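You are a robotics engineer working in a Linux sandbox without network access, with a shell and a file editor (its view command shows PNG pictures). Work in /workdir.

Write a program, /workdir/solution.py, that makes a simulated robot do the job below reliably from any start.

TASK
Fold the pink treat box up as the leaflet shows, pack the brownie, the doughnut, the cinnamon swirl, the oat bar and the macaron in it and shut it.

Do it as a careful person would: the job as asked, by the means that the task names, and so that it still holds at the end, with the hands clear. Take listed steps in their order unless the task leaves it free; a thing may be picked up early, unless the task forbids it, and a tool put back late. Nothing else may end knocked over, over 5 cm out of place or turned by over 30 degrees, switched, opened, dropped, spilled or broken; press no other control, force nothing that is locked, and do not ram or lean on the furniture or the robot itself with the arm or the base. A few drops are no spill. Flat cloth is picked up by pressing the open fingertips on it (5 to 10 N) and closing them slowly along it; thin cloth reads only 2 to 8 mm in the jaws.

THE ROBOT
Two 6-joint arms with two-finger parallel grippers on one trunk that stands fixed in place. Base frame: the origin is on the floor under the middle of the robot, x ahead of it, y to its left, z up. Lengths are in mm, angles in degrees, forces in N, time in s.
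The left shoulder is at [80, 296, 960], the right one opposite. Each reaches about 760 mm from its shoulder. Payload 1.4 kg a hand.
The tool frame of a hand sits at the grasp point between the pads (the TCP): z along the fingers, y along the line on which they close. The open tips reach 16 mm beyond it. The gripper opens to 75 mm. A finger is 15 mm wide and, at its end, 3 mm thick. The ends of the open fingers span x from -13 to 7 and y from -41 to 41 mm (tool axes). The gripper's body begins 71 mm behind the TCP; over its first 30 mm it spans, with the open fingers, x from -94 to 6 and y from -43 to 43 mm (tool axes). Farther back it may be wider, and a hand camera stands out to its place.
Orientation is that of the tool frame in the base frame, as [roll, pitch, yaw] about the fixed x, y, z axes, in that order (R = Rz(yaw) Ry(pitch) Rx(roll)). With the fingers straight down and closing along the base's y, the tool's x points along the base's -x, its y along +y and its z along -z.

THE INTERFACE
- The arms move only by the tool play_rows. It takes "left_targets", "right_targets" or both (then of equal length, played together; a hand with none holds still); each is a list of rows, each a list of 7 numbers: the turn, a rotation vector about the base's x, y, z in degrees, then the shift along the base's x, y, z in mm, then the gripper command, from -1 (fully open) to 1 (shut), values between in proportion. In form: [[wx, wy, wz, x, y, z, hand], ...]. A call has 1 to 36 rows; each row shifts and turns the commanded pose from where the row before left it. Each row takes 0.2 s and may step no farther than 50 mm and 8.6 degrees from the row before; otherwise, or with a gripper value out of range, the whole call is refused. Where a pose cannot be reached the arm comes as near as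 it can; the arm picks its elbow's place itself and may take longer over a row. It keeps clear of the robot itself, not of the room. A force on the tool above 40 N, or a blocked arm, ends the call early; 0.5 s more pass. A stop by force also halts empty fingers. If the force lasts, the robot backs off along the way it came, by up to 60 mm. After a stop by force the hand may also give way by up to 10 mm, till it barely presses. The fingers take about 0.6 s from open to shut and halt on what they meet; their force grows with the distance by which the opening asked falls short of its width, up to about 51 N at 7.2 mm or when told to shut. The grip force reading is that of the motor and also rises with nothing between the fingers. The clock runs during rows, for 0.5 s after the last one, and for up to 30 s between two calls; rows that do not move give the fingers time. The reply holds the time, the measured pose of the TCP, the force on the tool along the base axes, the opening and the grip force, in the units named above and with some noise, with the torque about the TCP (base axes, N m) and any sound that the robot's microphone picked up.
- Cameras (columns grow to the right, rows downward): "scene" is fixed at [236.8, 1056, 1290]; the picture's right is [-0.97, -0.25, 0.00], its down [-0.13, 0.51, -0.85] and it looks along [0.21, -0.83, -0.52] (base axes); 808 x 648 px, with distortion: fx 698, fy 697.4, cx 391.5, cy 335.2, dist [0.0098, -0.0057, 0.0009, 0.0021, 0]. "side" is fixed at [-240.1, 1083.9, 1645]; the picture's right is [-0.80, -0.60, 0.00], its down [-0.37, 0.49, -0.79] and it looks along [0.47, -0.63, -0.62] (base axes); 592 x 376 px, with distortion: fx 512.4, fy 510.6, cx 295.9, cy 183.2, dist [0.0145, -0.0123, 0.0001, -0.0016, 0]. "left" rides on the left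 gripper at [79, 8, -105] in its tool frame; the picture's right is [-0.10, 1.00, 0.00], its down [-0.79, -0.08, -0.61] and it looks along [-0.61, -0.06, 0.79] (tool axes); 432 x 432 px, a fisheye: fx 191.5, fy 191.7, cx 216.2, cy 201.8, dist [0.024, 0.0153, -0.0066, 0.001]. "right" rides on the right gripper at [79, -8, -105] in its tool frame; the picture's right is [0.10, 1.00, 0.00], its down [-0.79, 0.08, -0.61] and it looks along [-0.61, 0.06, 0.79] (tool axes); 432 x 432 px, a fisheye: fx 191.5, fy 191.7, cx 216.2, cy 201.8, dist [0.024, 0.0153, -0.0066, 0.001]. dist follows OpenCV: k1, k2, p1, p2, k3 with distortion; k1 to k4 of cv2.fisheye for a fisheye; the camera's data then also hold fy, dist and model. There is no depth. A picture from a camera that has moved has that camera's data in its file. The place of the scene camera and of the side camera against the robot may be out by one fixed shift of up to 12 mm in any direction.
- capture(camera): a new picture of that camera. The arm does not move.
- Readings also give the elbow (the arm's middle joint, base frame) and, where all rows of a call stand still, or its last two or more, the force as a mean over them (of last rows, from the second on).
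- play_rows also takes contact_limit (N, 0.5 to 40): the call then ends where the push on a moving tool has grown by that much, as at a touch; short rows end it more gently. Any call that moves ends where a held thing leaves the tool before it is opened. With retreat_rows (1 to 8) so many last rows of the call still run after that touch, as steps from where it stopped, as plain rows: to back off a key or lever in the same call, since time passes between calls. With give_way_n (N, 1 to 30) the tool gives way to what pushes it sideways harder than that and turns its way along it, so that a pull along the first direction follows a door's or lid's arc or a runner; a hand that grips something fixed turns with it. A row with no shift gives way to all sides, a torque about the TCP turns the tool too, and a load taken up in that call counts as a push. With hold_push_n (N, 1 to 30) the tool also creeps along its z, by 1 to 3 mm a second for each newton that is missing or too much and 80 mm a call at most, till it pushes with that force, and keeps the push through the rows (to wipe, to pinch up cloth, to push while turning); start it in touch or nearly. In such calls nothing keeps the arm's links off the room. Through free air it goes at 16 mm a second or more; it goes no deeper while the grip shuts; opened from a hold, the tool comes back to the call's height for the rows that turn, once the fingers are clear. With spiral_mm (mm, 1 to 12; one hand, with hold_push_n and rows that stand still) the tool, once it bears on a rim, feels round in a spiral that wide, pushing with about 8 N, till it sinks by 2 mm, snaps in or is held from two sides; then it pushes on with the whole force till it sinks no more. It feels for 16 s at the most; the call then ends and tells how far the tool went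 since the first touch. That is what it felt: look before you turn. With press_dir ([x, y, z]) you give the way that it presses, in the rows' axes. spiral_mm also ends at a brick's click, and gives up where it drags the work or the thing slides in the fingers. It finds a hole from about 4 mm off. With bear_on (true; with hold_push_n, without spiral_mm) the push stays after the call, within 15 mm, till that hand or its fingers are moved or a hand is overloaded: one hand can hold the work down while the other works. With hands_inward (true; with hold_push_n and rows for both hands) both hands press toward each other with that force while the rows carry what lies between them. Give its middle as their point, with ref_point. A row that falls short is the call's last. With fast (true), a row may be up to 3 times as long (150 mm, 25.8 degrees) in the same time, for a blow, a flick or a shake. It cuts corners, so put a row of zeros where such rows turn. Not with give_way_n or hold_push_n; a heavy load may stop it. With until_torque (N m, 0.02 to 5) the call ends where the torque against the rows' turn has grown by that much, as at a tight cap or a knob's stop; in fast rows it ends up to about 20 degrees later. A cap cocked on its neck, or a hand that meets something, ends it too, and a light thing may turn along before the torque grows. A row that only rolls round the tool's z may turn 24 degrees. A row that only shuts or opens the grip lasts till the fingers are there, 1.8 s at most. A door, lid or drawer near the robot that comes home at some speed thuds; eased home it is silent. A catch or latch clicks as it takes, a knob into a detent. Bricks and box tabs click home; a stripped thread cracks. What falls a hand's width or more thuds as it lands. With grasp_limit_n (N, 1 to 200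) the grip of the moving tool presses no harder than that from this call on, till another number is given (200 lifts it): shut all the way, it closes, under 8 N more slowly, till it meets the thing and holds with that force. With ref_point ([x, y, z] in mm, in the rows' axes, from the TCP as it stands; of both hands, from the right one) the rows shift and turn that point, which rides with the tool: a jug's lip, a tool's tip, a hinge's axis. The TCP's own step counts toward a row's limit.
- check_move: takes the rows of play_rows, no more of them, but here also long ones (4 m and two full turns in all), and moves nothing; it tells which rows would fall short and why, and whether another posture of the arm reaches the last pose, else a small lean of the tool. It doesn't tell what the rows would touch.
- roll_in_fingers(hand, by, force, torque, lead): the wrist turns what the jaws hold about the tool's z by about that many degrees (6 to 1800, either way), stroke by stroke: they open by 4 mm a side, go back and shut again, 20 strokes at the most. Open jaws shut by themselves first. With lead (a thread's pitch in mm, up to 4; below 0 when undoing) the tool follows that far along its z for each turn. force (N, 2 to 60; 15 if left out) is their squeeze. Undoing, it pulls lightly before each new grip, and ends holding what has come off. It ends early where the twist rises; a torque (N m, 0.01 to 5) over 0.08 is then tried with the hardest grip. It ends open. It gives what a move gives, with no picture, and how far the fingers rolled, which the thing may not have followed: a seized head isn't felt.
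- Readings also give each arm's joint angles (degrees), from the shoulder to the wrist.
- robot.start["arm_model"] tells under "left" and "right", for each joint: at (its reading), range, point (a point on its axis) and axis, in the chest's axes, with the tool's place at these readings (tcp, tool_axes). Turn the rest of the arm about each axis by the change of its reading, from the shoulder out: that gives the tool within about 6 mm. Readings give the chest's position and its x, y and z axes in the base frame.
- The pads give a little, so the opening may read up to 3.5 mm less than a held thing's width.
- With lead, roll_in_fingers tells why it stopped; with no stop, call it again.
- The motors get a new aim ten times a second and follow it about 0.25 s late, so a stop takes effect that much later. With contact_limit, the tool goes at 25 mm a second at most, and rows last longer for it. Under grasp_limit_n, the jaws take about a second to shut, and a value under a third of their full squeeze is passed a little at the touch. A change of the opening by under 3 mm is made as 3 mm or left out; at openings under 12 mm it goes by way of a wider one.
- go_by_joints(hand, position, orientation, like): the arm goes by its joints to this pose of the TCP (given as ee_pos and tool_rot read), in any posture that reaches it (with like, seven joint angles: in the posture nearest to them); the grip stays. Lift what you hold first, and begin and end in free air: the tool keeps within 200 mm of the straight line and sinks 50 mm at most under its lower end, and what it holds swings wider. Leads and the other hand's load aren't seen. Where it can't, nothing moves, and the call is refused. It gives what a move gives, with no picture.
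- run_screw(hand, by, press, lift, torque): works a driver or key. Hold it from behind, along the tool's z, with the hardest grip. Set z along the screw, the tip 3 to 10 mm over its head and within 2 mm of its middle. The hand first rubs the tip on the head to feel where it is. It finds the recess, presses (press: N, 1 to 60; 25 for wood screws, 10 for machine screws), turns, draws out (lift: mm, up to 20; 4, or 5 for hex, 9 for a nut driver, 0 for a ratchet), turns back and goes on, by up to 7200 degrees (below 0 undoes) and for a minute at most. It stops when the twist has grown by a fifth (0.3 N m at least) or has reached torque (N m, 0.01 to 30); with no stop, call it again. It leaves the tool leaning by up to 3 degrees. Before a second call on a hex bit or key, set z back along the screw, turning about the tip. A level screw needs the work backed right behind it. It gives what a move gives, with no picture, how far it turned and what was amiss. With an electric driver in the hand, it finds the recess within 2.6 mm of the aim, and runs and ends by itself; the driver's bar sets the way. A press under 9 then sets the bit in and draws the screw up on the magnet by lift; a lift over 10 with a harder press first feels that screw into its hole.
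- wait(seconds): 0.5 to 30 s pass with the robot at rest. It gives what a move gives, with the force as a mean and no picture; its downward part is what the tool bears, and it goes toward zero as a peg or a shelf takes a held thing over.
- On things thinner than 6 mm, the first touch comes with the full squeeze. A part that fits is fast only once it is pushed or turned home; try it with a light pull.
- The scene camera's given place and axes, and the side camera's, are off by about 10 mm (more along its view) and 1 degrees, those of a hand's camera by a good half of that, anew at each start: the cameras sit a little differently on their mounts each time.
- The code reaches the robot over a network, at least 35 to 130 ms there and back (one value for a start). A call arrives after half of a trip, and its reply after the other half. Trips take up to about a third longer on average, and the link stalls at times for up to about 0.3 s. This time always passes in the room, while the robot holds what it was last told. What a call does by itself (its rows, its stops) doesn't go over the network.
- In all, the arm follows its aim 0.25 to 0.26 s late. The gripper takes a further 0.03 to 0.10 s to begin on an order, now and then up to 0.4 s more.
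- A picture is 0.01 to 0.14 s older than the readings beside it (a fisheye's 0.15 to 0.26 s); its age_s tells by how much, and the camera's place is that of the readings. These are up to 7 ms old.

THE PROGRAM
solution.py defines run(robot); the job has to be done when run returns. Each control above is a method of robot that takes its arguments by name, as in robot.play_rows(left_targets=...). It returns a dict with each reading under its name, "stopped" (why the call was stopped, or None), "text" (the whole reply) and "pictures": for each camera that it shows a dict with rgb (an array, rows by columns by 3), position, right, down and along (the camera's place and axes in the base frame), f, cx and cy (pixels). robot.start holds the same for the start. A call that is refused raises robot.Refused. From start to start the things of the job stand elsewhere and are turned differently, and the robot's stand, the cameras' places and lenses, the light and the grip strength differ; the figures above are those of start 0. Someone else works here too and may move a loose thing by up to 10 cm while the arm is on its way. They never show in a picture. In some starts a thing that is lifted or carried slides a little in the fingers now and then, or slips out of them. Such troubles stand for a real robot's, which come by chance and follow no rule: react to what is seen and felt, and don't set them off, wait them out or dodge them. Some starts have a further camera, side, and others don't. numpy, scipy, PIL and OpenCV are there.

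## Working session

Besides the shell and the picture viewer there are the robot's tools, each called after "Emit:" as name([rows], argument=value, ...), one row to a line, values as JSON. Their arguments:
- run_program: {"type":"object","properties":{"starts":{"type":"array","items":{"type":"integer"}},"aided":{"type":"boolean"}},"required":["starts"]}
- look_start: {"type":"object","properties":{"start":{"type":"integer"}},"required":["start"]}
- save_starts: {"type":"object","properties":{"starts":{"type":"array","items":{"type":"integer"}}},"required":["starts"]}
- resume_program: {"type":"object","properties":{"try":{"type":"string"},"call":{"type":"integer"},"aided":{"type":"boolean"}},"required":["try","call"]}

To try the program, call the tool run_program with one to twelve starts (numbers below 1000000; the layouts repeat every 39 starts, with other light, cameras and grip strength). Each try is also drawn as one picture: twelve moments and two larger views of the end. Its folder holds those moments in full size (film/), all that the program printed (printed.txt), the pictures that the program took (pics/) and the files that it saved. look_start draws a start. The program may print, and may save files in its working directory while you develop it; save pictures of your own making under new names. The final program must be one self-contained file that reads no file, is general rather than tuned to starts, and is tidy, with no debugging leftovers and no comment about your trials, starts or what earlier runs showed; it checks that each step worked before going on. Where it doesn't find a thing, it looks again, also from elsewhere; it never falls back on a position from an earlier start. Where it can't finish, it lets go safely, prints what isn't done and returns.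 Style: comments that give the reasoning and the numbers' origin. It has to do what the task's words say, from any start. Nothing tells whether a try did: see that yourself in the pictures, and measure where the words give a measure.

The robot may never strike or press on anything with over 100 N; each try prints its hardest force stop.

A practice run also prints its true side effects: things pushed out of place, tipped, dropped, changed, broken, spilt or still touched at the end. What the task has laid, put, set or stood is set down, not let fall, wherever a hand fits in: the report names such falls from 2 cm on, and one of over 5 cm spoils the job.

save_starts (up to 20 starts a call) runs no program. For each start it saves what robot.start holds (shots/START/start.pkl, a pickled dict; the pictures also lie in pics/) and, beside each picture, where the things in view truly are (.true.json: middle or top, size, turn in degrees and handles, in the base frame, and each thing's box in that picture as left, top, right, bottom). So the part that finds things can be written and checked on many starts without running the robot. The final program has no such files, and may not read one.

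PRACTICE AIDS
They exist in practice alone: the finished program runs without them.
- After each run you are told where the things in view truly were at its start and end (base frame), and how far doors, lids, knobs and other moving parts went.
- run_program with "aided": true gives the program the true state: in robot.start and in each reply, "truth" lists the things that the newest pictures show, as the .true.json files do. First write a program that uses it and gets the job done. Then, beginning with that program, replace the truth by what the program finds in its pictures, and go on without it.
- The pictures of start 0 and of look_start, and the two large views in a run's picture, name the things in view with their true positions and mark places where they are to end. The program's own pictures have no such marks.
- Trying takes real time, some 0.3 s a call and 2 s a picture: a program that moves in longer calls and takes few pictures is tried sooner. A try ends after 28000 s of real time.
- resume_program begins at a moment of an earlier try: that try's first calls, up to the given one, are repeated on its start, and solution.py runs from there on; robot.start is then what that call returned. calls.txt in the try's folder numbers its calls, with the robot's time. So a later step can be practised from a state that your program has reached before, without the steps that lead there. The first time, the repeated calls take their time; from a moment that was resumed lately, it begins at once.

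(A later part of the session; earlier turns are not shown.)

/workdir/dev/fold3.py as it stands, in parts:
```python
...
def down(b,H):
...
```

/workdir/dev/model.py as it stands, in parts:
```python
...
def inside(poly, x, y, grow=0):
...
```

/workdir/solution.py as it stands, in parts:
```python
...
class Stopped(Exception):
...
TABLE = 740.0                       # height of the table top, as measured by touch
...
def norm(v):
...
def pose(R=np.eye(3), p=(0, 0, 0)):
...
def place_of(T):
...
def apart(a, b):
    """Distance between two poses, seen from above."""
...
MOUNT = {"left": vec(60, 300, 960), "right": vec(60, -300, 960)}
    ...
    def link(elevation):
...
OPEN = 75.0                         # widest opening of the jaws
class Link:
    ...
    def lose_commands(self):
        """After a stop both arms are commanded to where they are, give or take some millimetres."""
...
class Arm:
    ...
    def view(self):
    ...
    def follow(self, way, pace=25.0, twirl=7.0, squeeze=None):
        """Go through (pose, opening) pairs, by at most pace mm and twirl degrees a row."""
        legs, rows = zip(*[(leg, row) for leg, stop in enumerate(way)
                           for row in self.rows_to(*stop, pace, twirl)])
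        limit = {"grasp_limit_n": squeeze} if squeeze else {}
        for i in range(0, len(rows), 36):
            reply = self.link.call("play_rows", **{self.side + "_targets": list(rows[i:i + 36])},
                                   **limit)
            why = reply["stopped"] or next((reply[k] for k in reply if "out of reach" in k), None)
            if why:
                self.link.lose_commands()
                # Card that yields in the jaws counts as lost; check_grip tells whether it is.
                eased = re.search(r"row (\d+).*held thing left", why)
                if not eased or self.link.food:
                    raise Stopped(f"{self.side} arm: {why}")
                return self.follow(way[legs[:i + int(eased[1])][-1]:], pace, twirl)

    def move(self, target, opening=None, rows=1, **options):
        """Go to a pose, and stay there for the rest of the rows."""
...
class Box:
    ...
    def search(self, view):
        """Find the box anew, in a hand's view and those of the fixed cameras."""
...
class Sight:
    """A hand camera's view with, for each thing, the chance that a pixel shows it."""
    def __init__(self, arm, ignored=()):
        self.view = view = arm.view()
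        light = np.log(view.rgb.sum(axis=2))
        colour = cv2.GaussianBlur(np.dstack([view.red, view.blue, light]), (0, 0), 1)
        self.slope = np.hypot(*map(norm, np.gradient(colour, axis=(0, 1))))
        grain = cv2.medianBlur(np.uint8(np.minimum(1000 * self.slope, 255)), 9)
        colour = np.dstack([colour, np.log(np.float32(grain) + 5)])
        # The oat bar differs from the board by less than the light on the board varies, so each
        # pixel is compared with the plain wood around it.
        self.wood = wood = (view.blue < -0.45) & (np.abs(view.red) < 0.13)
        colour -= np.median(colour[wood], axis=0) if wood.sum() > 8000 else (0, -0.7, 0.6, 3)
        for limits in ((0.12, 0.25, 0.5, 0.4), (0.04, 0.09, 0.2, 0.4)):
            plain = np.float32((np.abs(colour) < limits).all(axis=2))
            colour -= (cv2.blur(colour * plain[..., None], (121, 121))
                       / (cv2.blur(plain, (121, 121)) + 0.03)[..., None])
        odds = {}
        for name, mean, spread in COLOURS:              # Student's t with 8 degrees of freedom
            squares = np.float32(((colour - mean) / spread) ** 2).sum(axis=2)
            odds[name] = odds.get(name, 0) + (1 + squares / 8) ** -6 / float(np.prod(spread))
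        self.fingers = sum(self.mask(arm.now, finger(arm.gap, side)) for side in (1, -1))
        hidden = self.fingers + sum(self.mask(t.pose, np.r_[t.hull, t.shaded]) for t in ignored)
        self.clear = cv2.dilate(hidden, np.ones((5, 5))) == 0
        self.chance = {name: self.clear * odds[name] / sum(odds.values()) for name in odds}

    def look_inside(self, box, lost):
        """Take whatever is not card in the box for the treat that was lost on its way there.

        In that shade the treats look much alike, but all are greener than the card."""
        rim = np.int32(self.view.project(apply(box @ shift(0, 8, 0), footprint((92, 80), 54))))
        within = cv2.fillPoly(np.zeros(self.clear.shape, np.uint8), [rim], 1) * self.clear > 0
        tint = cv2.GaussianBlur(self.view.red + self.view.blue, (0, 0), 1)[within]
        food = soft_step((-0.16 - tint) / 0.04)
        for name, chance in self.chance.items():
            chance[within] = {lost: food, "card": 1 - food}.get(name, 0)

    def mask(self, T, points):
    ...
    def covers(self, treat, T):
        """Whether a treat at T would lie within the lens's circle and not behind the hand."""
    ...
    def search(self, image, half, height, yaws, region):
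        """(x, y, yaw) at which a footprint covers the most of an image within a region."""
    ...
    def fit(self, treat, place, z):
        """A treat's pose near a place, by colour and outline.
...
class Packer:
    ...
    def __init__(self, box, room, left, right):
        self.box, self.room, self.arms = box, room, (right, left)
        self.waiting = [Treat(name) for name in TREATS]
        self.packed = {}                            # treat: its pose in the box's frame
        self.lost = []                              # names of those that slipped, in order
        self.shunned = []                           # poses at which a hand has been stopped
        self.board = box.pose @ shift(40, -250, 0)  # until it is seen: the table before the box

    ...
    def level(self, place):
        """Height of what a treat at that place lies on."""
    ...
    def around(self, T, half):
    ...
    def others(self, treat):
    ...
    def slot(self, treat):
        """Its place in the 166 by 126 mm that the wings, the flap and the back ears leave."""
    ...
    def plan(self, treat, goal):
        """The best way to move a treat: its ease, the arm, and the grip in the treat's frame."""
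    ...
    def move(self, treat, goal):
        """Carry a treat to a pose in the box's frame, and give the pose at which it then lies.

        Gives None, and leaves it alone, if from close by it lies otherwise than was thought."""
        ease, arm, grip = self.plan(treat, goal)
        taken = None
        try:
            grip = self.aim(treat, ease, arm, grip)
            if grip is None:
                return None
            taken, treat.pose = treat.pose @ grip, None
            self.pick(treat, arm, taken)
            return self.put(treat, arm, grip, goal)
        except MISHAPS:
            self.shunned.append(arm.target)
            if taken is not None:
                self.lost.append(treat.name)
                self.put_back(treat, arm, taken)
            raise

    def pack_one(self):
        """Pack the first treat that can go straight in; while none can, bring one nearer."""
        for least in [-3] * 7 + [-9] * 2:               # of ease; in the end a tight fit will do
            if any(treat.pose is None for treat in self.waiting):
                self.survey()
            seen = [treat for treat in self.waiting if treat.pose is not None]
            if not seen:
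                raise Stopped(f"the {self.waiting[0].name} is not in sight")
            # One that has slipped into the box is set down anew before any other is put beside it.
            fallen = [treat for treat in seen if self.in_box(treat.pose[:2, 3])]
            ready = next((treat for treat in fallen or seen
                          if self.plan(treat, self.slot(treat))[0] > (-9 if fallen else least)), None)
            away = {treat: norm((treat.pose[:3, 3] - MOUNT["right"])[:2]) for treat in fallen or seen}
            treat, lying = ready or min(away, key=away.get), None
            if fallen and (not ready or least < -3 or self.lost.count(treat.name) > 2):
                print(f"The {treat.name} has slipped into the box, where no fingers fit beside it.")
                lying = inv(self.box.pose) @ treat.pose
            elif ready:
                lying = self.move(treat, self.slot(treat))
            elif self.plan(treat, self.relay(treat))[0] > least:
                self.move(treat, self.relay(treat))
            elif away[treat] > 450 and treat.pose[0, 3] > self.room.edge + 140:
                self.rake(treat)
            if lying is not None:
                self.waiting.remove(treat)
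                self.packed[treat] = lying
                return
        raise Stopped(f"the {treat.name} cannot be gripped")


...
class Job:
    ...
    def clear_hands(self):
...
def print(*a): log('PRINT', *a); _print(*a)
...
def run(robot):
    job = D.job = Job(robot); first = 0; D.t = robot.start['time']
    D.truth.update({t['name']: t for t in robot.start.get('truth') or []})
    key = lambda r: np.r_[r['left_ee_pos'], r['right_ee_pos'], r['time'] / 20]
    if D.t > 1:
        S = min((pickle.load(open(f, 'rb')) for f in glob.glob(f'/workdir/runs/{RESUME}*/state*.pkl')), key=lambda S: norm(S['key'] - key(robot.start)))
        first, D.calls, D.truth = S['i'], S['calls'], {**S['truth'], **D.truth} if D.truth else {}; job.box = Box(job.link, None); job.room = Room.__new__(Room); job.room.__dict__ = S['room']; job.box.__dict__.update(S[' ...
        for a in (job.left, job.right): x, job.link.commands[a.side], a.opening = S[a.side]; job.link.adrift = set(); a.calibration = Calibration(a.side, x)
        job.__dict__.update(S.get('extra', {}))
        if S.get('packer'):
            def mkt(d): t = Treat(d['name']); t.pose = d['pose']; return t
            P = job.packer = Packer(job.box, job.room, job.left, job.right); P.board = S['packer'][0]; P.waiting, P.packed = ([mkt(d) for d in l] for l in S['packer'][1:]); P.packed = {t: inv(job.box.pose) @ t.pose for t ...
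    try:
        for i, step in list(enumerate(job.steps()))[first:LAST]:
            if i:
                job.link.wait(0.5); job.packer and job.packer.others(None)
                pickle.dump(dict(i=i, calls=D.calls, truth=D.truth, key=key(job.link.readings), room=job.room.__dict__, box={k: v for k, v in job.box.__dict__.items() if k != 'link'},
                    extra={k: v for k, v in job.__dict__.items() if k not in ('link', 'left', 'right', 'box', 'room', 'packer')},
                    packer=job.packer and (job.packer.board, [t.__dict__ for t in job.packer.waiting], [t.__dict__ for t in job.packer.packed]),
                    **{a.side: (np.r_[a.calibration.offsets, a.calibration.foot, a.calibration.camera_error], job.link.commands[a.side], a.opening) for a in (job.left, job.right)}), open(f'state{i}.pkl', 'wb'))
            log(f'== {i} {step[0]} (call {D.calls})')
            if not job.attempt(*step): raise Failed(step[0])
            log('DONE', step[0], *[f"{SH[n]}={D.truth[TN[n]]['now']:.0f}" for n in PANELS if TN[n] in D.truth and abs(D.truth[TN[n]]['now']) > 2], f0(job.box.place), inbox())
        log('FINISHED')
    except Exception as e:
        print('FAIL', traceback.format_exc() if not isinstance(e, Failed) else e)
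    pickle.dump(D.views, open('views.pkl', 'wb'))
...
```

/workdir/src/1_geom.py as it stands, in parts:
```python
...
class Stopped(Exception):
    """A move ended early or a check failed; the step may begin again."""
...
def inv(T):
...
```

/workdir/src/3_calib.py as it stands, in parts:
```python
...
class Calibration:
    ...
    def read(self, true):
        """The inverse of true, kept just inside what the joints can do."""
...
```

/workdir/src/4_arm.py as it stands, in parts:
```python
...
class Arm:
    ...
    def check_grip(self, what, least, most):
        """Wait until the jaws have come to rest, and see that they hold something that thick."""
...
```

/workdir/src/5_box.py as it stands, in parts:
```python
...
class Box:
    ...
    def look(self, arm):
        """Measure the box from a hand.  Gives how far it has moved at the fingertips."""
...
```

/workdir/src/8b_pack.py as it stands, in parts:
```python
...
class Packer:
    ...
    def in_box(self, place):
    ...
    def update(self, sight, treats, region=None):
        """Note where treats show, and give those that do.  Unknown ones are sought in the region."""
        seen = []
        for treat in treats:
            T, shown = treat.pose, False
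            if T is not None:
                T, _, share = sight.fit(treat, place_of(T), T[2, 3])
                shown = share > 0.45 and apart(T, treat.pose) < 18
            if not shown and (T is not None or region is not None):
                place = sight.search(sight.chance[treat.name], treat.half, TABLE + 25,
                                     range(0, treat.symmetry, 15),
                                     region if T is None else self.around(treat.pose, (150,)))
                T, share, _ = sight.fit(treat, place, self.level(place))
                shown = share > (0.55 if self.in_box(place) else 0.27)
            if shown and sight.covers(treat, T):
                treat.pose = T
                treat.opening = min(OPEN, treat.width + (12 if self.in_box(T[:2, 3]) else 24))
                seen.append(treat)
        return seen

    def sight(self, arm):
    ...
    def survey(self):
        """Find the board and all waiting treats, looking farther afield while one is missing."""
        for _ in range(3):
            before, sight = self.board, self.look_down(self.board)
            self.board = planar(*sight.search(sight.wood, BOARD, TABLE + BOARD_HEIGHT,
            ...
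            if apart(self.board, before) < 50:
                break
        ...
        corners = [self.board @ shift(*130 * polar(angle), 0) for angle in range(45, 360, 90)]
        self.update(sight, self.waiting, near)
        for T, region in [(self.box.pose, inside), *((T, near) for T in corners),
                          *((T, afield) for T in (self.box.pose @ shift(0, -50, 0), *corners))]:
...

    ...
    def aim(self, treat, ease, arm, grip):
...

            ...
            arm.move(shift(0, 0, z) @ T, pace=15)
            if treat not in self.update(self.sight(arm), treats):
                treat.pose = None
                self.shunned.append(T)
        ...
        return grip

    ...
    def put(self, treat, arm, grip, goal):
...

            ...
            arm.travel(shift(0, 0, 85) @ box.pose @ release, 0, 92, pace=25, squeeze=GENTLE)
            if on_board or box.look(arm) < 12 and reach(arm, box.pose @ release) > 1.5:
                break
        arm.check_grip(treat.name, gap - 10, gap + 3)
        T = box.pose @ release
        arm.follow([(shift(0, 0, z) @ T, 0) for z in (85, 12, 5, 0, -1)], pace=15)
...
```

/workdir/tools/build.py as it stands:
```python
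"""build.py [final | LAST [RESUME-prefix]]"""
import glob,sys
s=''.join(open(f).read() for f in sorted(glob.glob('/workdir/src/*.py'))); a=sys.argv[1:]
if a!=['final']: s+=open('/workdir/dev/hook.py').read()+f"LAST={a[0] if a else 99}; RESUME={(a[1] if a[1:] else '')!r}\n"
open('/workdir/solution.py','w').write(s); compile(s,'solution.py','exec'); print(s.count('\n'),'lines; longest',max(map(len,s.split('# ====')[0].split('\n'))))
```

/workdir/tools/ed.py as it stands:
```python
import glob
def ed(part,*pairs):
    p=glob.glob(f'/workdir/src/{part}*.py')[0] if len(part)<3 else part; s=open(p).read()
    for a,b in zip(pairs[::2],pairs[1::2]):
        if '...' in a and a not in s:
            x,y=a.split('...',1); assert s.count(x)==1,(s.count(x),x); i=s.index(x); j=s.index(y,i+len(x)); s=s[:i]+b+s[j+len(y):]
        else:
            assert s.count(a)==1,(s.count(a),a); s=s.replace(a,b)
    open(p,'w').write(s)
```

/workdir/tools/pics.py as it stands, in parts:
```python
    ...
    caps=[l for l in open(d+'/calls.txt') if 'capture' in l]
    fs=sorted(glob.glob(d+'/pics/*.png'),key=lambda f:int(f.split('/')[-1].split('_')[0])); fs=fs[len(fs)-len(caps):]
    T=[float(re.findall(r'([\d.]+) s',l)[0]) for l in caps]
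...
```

View /workdir/out/a.png

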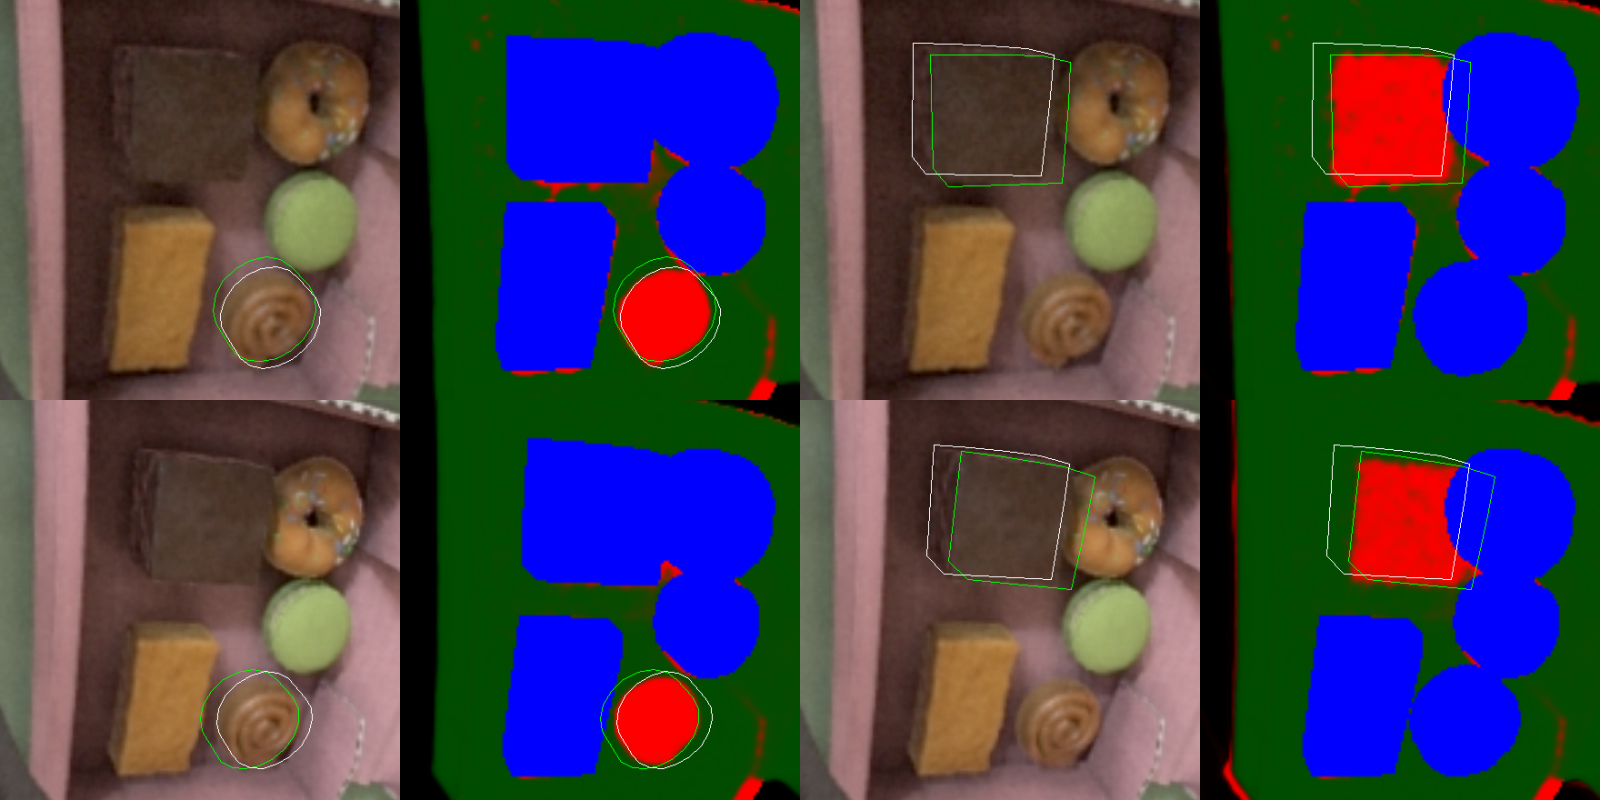

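```bash
cd /workdir; ls runs/112_start63 runs/112_start63/pics | tr '\n' ' '; grep -c capture runs/112_start63/calls.txt; head -3 runs/112_start63/calls.txt; grep capture runs/112_start63/calls.txt | tail -50 | head -20 | tr '\n' ';'
```

```text
runs/112_start63: calls.txt film film.png log.txt pics printed.txt solution.py state17.pkl state18.pkl state19.pkl state20.pkl views.pkl  runs/112_start63/pics: 1000_right.json 1000_right.png 753_right.json 753_right.png 756_right.json 756_right.png 773_left.json 773_left.png 774_scene.json 774_scene.png 775_side.json 775_side.png 778_right.json 778_right.png 781_right.json 781_right.png 783_right.json 783_right.png 788_left.json 788_left.png 791_left.json 791_left.png 802_left.json 802_left.png 803_scene.json 803_scene.png 804_side.json 804_side.png 807_right.json 807_right.png 810_right.json 810_right.png 812_right.json 812_right.png 817_left.json 817_left.png 820_left.json 820_left.png 824_right.json 824_right.png 827_right.json 827_right.png 829_right.json 829_right.png 834_left.json 834_left.png 837_left.json 837_left.png 848_left.json 848_left.png 853_left.json 853_left.png 858_left.json 858_left.png 861_left.json 861_left.png 878_left.json 878_left.png 879_scene.json 879_scene.png 880_side.json 880_side.png 883_right.json 883_right.png 888_left.json 888_left.png 891_left.json 891_left.png 901_left.json 901_left.png 906_left.json 906_left.png 912_right.json 912_right.png 915_right.json 915_right.png 933_left.json 933_left.png 934_scene.json 934_scene.png 935_side.json 935_side.png 938_right.json 938_right.png 942_right.json 942_right.png 945_right.json 945_right.png 955_right.json 955_right.png 960_right.json 960_right.png 965_left.json 965_left.png 968_left.json 968_left.png 972_right.json 972_right.png 975_right.json 975_right.png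 983_right.json 983_right.png 986_right.json 986_right.png 188
1 0.1 s capture
2 0.3 s capture
3 0.4 s capture
713 1183.5 s capture;714 1183.6 s capture;715 1183.8 s capture;718 1190.1 s capture;721 1195.4 s capture;723 1196.7 s capture;728 1209.3 s capture;731 1212.1 s capture;742 1232.0 s capture;743 1232.1 s capture;744 1232.3 s capture;747 1238.7 s capture;750 1243.6 s capture;752 1245.0 s capture;757 1258.2 s capture;760 1260.9 s capture;764 1270.4 s capture;767 1275.4 s capture;769 1276.7 s capture;774 1289.6 s capture;
```

```bash
cd /workdir; sed -i "s/; fs=fs\[len(fs)-len(caps):\]/; k=min(len(fs),len(caps)); fs=fs[-k:]; caps=caps[-k:]/" tools/pics.py; python3 tools/pics.py 112_start63:1197,1209,1212,1258,1261,1292
```

```text
/workdir/runs/112_start63/pics/783_right.png
/workdir/runs/112_start63/pics/788_left.png
/workdir/runs/112_start63/pics/791_left.png
/workdir/runs/112_start63/pics/817_left.png
/workdir/runs/112_start63/pics/820_left.png
/workdir/runs/112_start63/pics/837_left.png
```

View /workdir/out/a.png

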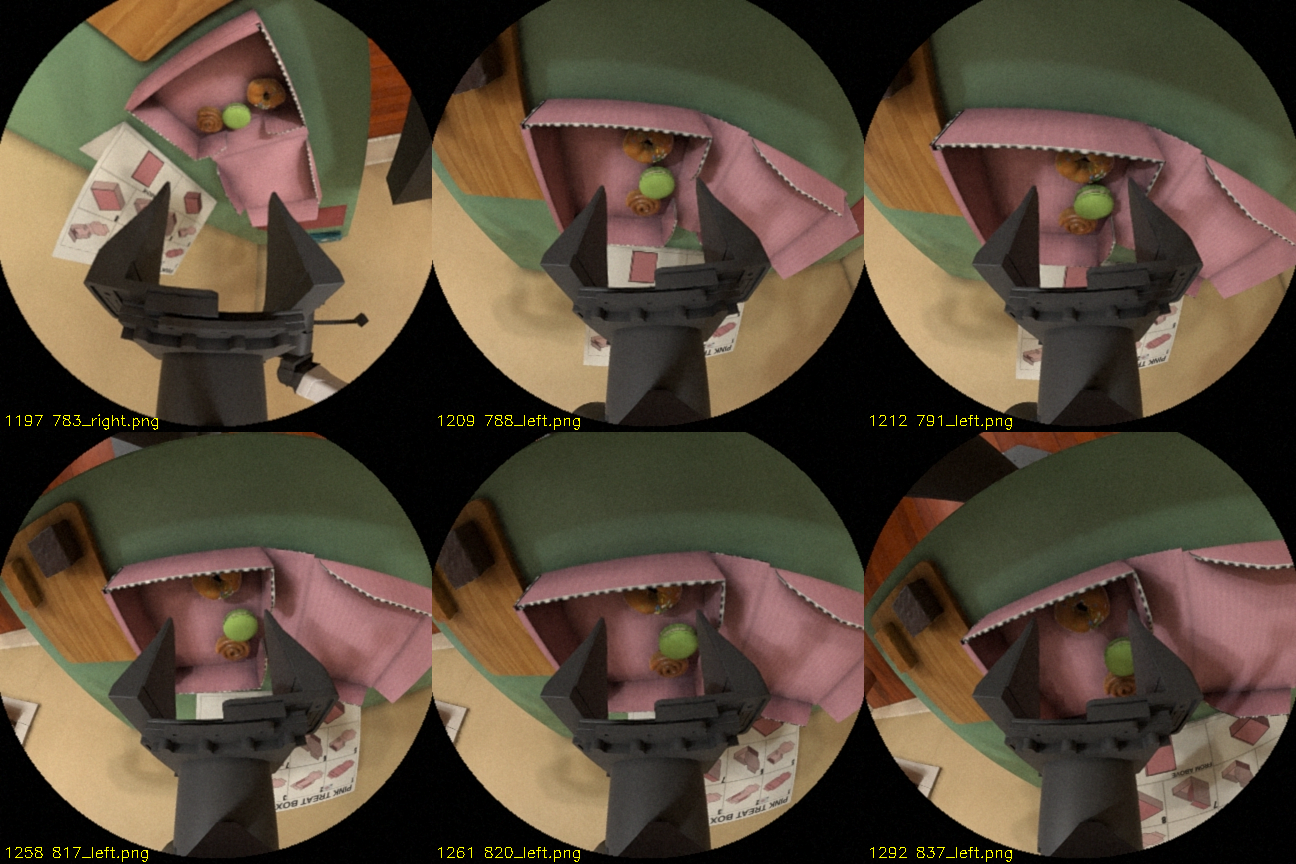

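```bash
cd /workdir; cat > /tmp/e.py <<'EOF'
exec(open('/workdir/tools/ed.py').read())
ed('8b', '''            if treat not in self.update(self.sight(arm), treats):
''', '''            if self.in_box(T[:2, 3]):               # a wall may hide it now, so go by the box
                lying = inv(self.box.pose) @ treat.pose
                self.box.look(arm)
                treat.pose = self.box.pose @ lying
            elif treat not in self.update(self.sight(arm), treats):
''', '''box.look(arm) < 12 and reach''', '''box.look(arm) < 20 and reach''',
'''        arm.check_grip(treat.name, gap - 10, gap + 3)
''', '''        if arm.gap < gap - 10:
            raise Stopped(f"the {treat.name} has slipped")
''',
'''        self.update(sight, self.waiting, near)
''', '''        self.update(sight, self.waiting, near)
''',
'''                shown = share > (0.55 if self.in_box(place) else 0.27)
''', '''                shown = share > (0.55 if self.in_box(place) else 0.27)
''')
EOF
python3 /tmp/e.py; grep -n "def update" -A22 src/8b_pack.py; grep -n "def survey" -A22 src/8b_pack.py
```

```text
37:    def update(self, sight, treats, region=None):
38-        """Note where treats show, and give those that do.  Unknown ones are sought in the region."""
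39-        seen = []
40-        for treat in treats:
41-            T, shown = treat.pose, False
42-            if T is not None:
43-                T, _, share = sight.fit(treat, place_of(T), T[2, 3])
44-                shown = share > 0.45 and apart(T, treat.pose) < 18
45-            if not shown and (T is not None or region is not None):
46-                place = sight.search(sight.chance[treat.name], treat.half, TABLE + 25,
47-                                     range(0, treat.symmetry, 15),
48-                                     region if T is None else self.around(treat.pose, (150,)))
49-                T, share, _ = sight.fit(treat, place, self.level(place))
50-                shown = share > (0.55 if self.in_box(place) else 0.27)
51-            if shown and sight.covers(treat, T):
52-                treat.pose = T
53-                treat.opening = min(OPEN, treat.width + (12 if self.in_box(T[:2, 3]) else 24))
54-                seen.append(treat)
55-        return seen
56-
57-    def sight(self, arm):
58-        sight = Sight(arm, [treat for treat in self.others(None) if treat in self.packed])
59-        if self.lost:
83:    def survey(self):
84-        """Find the board and all waiting treats, looking farther afield while one is missing."""
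85-        for _ in range(3):
86-            before, sight = self.board, self.look_down(self.board)
87-            self.board = planar(*sight.search(sight.wood, BOARD, TABLE + BOARD_HEIGHT,
88-                                              range(0, 180, 4), self.around(before, (380,))), TABLE)
89-            if apart(self.board, before) < 50:
90-                break
91-        near, inside = self.around(self.board, BOARD + 90), self.around(self.box.pose, (90, 75))
92-        afield = np.r_[self.around(self.board, BOARD + 160), self.around(self.box.pose, (200,))]
93-        corners = [self.board @ shift(*130 * polar(angle), 0) for angle in range(45, 360, 90)]
94-        self.update(sight, self.waiting, near)
95-        for T, region in [(self.box.pose, inside), *((T, near) for T in corners),
96-                          *((T, afield) for T in (self.box.pose @ shift(0, -50, 0), *corners))]:
97-            if any(treat.pose is None for treat in self.waiting):
98-                self.update(self.look_down(T), self.waiting, region)
99-
100-    def others(self, treat):
101-        for other, place in self.packed.items():
102-            other.pose = self.box.pose @ place
103-        return [t for t in (*self.waiting, *self.packed) if t is not treat and t.pose is not None]
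104-
105-    def free_place(self, treat, frame, half, wish, spacing):
```

```bash
cd /workdir; cat > /tmp/e.py <<'EOF'
exec(open('/workdir/tools/ed.py').read())
ed('8b', '''    def update(self, sight, treats, region=None):...    def look_down(self, T):
''', '''    def fallen(self, treat):
        return treat.pose is not None and self.in_box(treat.pose[:2, 3])

    def update(self, sight, treats, region=None):
        """Note where treats show, and give those that do.  Unknown ones are sought in the region."""
        seen = []
        for treat in itertools.filterfalse(self.fallen, treats):
            T, shown = treat.pose, False
            if T is not None:
                T, _, share = sight.fit(treat, place_of(T), T[2, 3])
                shown = share > 0.45 and apart(T, treat.pose) < 18
            if not shown and (T is not None or region is not None):
                place = sight.search(sight.chance[treat.name], treat.half, TABLE + 25,
                                     range(0, treat.symmetry, 15),
                                     region if T is None else self.around(treat.pose, (150,)))
                T, share, _ = sight.fit(treat, place, self.level(place))
                shown = share > 0.55 and sight.lost is treat if self.in_box(place) else share > 0.27
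            if shown and sight.covers(treat, T):
                treat.pose = T
                treat.opening = min(OPEN, treat.width + (12 if self.fallen(treat) else 24))
                seen.append(treat)
        return seen

    def sight(self, arm):
        return Sight(arm, [treat for treat in self.others(None) if treat in self.packed])

    def look_down(self, T):
''', '''        if self.in_box(T[:2, 3]):
            self.box.look(arm)
        return self.sight(arm)
''', '''        if not (self.lost and self.in_box(T[:2, 3])):
            return self.sight(arm)
        self.box.look(arm)
        return self.sight(arm).inside(self.box.pose, self.lost[-1])
''', '''            if self.in_box(T[:2, 3]):               # a wall''', '''            if self.fallen(treat):                  # a wall''',
'self.lost.append(treat.name)', 'self.lost.append(treat)', 'self.lost.count(treat.name)', 'self.lost.count(treat)',
'# names of those that slipped, in order', '# those that have slipped, in order',
'''[treat for treat in seen if self.in_box(treat.pose[:2, 3])]''', 'list(filter(self.fallen, seen))')
ed('8a', 'def look_inside(self, box, lost):', 'def inside(self, box, lost):', '''            chance[within] = {lost: food, "card": 1 - food}.get(name, 0)
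''', '''            chance[within] = {lost.name: food, "card": 1 - food}.get(name, 0)
        self.lost = lost
        return self
''', '''        self.view = view = arm.view()
''', '''        self.view = view = arm.view()
        self.lost = None
''')
EOF
python3 /tmp/e.py; python3 tools/build.py final; python3 tools/names.py; python3 tools/build.py 99 110_start63
python3 - <<'EOF'
s=open('/workdir/solution.py').read()
s=s.replace("key=lambda S: norm(S['key'] - key(robot.start)))","key=lambda S: abs(S['i']-17))")
s=s.replace("job.link.food = True\n    try:","job.link.food = True\n        t = P.waiting[0]; t.pose = None; P.lost.append(t); job.link.lose_commands(); job.clear_hands(); job.box.search(job.left.view())\n    try:")
open('/workdir/solution.py','w').write(s)
EOF
grep -n "P.lost.append\|abs(S\['i'\]" solution.py | cut -c1-80
```

```text
2076 lines; longest 103
2184 lines; longest 103
2162:        S = min((pickle.load(open(f, 'rb')) for f in glob.glob(f'/workdir/r
2169:        t = P.waiting[0]; t.pose = None; P.lost.append(t); job.link.lose_co
```

Emit:
resume_program(try="110_start63", call=709, aided=true)

```text
start 63: the program ran to its end; ended at 1404 s after 125 calls; force stops 0; side effects: doughnut was dropped, not set down; doughnut was let fall 7 cm into its place; picture: runs/113_start63/film.png
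truly, at the start (base frame, mm): pink treat box middle [351.0, 296.0, 741.0], turned 15.0 degrees; brownie middle [264.0, -6.0, 766.0], turned -85.0 degrees; pink treat box inside top [351.0, 297.0, 743.0], turned 15.0 degrees; doughnut middle [348.0, -5.0, 763.0], turned -89.0 degrees; cinnamon swirl middle [434.0, -4.0, 763.0], turned -49.0 degrees; oat bar middle [288.0, -109.0, 763.0], turned -2.0 degrees; macaron middle [408.0, -107.0, 764.0], turned -89.0 degrees; pink treat box front wall middle [379.0, 194.0, 741.0], turned to -0.0 degrees (shut 90.0, open 0.0); pink treat box right side middle [470.0, 328.0, 741.0], turned to 0.0 degrees (shut 90.0, open 0.0); pink treat box back wall middle [323.0, 398.0, 741.0], turned to -0.0 degrees (shut 90.0, open 0.0); pink treat box wall top middle [387.0, 165.0, 741.0], turned to -0.0 degrees (shut 90.0, open 0.0); pink treat box left side middle [232.0, 263.0, 741.0], turned to 0.0 degrees (shut 90.0, open 0.0); pink treat box right front ear middle [497.0, 227.0, 741.0], turned to -0.0 degrees (shut 90.0, open 0.0); pink treat box inner wall middle [395.0, 136.0, 741.0], turned to -0.0 degrees (shut 90.0, open 0.0); pink treat box right back ear middle [442.0, 429.0, 741.0], turned to 0.0 degrees (shut 90.0, open 0.0); pink treat box left front ear middle [260.0, 162.0, 741.0], turned to -0.0 degrees (shut 90.0, open 0.0)
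truly, at the end (base frame, mm): pink treat box middle [408.0, 123.0, 741.0], turned -1.0 degrees; brownie middle [365.0, 104.0, 757.0], turned -91.0 degrees; pink treat box inside top [408.0, 124.0, 743.0], turned -1.0 degrees; doughnut middle [361.0, 155.0, 754.0], turned -89.0 degrees; cinnamon swirl middle [456.0, 161.0, 754.0], turned -110.0 degrees; oat bar middle [443.0, 101.0, 754.0], turned -1.0 degrees; macaron middle [409.0, 172.0, 755.0], turned -16.0 degrees; pink treat box left back ear middle [342.0, 200.0, 768.0], turned to 89.6 degrees (shut 90.0, open 0.0); pink treat box back wall middle [409.0, 203.0, 768.0], turned to 87.7 degrees (shut 90.0, open 0.0); pink treat box right back ear middle [477.0, 197.0, 768.0], turned to 89.6 degrees (shut 90.0, open 0.0); pink treat box lid middle [408.0, 130.0, 793.0], turned to 93.4 degrees (shut 90.0, open 0.0); pink treat box left lid wing middle [318.0, 129.0, 773.0], turned to 96.7 degrees (shut 90.0, open 0.0); pink treat box left side middle [311.0, 125.0, 768.0], turned to 89.5 degrees (shut 90.0, open 0.0); serving board middle [348.0, -60.0, 746.0], turned -89.0 degrees; pink treat box right lid wing middle [496.0, 125.0, 773.0], turned to 99.9 degrees (shut 90.0, open 0.0); pink treat box right side middle [504.0, 121.0, 768.0], turned to 89.5 degrees (shut 90.0, open 0.0)
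truly, parts that move: pink treat box front wall turns from 90 (shut) to 0 (open) degrees: -0 at the start, -0 to 89.5 on the way, 89.5 at the end; pink treat box right side turns from 90 (shut) to 0 (open) degrees: 0 at the start, 0 to 89.5 on the way, 89.5 at the end; pink treat box back wall turns from 90 (shut) to 0 (open) degrees: -0 at the start, -0 to 90.5 on the way, 87.7 at the end; pink treat box wall top turns from 90 (shut) to 0 (open) degrees: -0 at the start, -0 to 88.1 on the way, 88.1 at the end; pink treat box left side turns from 90 (shut) to 0 (open) degrees: 0 at the start, 0 to 89.5 on the way, 89.5 at the end; pink treat box right front ear turns from 90 (shut) to 0 (open) degrees: -0 at the start, -0 to 89.6 on the way, 89.6 at the end; pink treat box inner wall turns from 90 (shut) to 0 (open) degrees: -0 at the start, -0 to 91.2 on the way, 91.2 at the end; pink treat box right back ear turns from 90 (shut) to 0 (open) degrees: 0 at the start, 0 to 90.1 on the way, 89.6 at the end
```

```bash
cd /workdir; awk '$1<1290' runs/113_start63/log.txt | grep -v "^[0-9]*   t \|pick+8\|pick+4\|withdraw" | cut -c1-150 | head -24; grep -h "look . put" runs/110_start*/log.txt runs/106*/log.txt | awk '{print $6}' | sort | uniq -c | sort -k2.2n | tr '\n' ' '
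```

```text
1190 == 17 pack treat 3 of 5 (call 700)
1196   treats c703 d-(?0.22) o-4,-4,0/-0(+0.55) b-6,-5,0/-0(+0.85)
1201   look r look_down+11 #0 d7 n211 a0.95 z1.7 err -10.2,-0.7,1.1
1202   treats c708 d-9,-2,0(+0.89) o-4,-4,0/-0(?0.00) b-6,-5,0/-0(?0.00)
1216   m l aim+7 p-51,40,78 e1,1,-0 F-1,1,-0 g75.1/0 | 415,136,0
1217   look l aim+10 #1 d3 n143 a0.99 z0.1 err -12.5,-2.1,1.1
1218   m l aim+7 p-52,40,41 e-0,1,1 F0,0,1 g75.1/0 | 415,136,0
1220   look l aim+10 #2 d1 n114 a0.99 z0.8 err -13.9,-2.7,1.1
1222   m l pick+2 p-49,39,11 e3,-0,2 F-1,-0,5 g63.8/0 | 411,136,0
1224   m l pick+3 p-51,39,9 e1,0,0 F-1,1,1 g45.2/4 | 411,136,0
1226   m l pick+7 p-52,39,22 e-0,0,-1 F-0,1,-2 g45.2/4 | 411,136,0
1229   m l pick+7 p-53,39,86 e-1,0,-3 F0,-0,-1 g45.2/5 | 411,136,0
1232   look l put+11 #3 d3 n134 a0.99 z0.9 err -12.6,-2.5,1.2
1235   m l put+16 p-53,40,8 e1,1,1 F-1,0,4 g45.2/5 | 411,136,0
1238   m l put+17 p-54,39,86 e-0,1,-2 F1,-1,-1 g54.2/0 | 407,136,0
1239 DONE pack treat 3 of 5 RS=89 LS=89 RBE=85 LBE=87 RFE=90 LFE=90 FW=90 WT=88 IW=91 BW=26 RW=100 LW=97 FL=47 398,133,1 m(1,49,15/-15) c(48,39,14/-11
1240 == 18 pack treat 4 of 5 (call 731)
1246   m l aim+7 p-123,-245,86 e-0,-2,1 F-2,3,-0 g75.1/0 | 407,136,0
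1248   treats c735 o-12,-4,0/2(+0.75) b-14,-4,0/-0(+0.81)
1249   m l aim+7 p-132,-243,48 e-1,1,1 F1,-2,1 g75.1/0 | 407,136,0
1250   treats c738 o-13,-4,0/1(+0.73)
1253   m l pick+2 p-131,-243,17 e1,1,2 F1,-1,1 g64.1/0 | 407,136,0
1256   m l pick+3 p-132,-244,17 e-0,-0,1 F-1,3,0 g38.3/7 | 407,136,0
1258   m l pick+7 p-133,-243,28 e-1,1,-3 F1,0,-2 g38.3/6 | 407,136,0
      1 d13       1 d7       2 d6       4 d5       9 d0      13 d4      15 d3      17 d2      19 d1 
```

```bash
cd /workdir; cat > /tmp/e.py <<'EOF'
exec(open('/workdir/tools/ed.py').read())
ed('8b', '''    def pack_one(self):
''', '''    def straighten(self, treat):
        """Move a treat that has slipped into the box to its place, if need be and fingers fit."""
        goal, lying = self.slot(treat), inv(self.box.pose) @ treat.pose
        if apart(goal, lying) > 10 and self.lost.count(treat) < 3 and self.plan(treat, goal)[0] > -9:
            return self.move(treat, goal)
        return lying

    def pack_one(self):
''', '''            # One that has slipped into the box is set down...            elif ready:
''', '''            fallen = next(filter(self.fallen, seen), None)
            ready = fallen or next((t for t in seen if self.plan(t, self.slot(t))[0] > least), None)
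            away = {treat: norm((treat.pose[:3, 3] - MOUNT["right"])[:2]) for treat in seen}
            treat, lying = ready or min(seen, key=away.get), None
            if fallen:
                print(f"The {treat.name} has slipped into the box.")
                lying = self.straighten(treat)
            elif ready:
''')
ed('4', '''        limit = {"grasp_limit_n": squeeze} if squeeze else {}
''', '''        limit, gap = {"grasp_limit_n": squeeze} if squeeze else {}, self.gap
''', '''                # Card that yields in the jaws counts as lost; check_grip tells whether it is.
''', '''                # What only yields or slides in the jaws counts as lost too.  The opening tells
                # whether it is: at once for a treat, and in check_grip for card.
''', 'if not eased or self.link.food:', 'if not eased or self.link.food and abs(self.gap - gap) > 2:')
EOF
python3 /tmp/e.py; python3 tools/build.py final; python3 tools/names.py; python3 tools/build.py 99 114; grep -n "^DROPS" solution.py
```

```text
2082 lines; longest 103
2190 lines; longest 103
2151:DROPS = []
```

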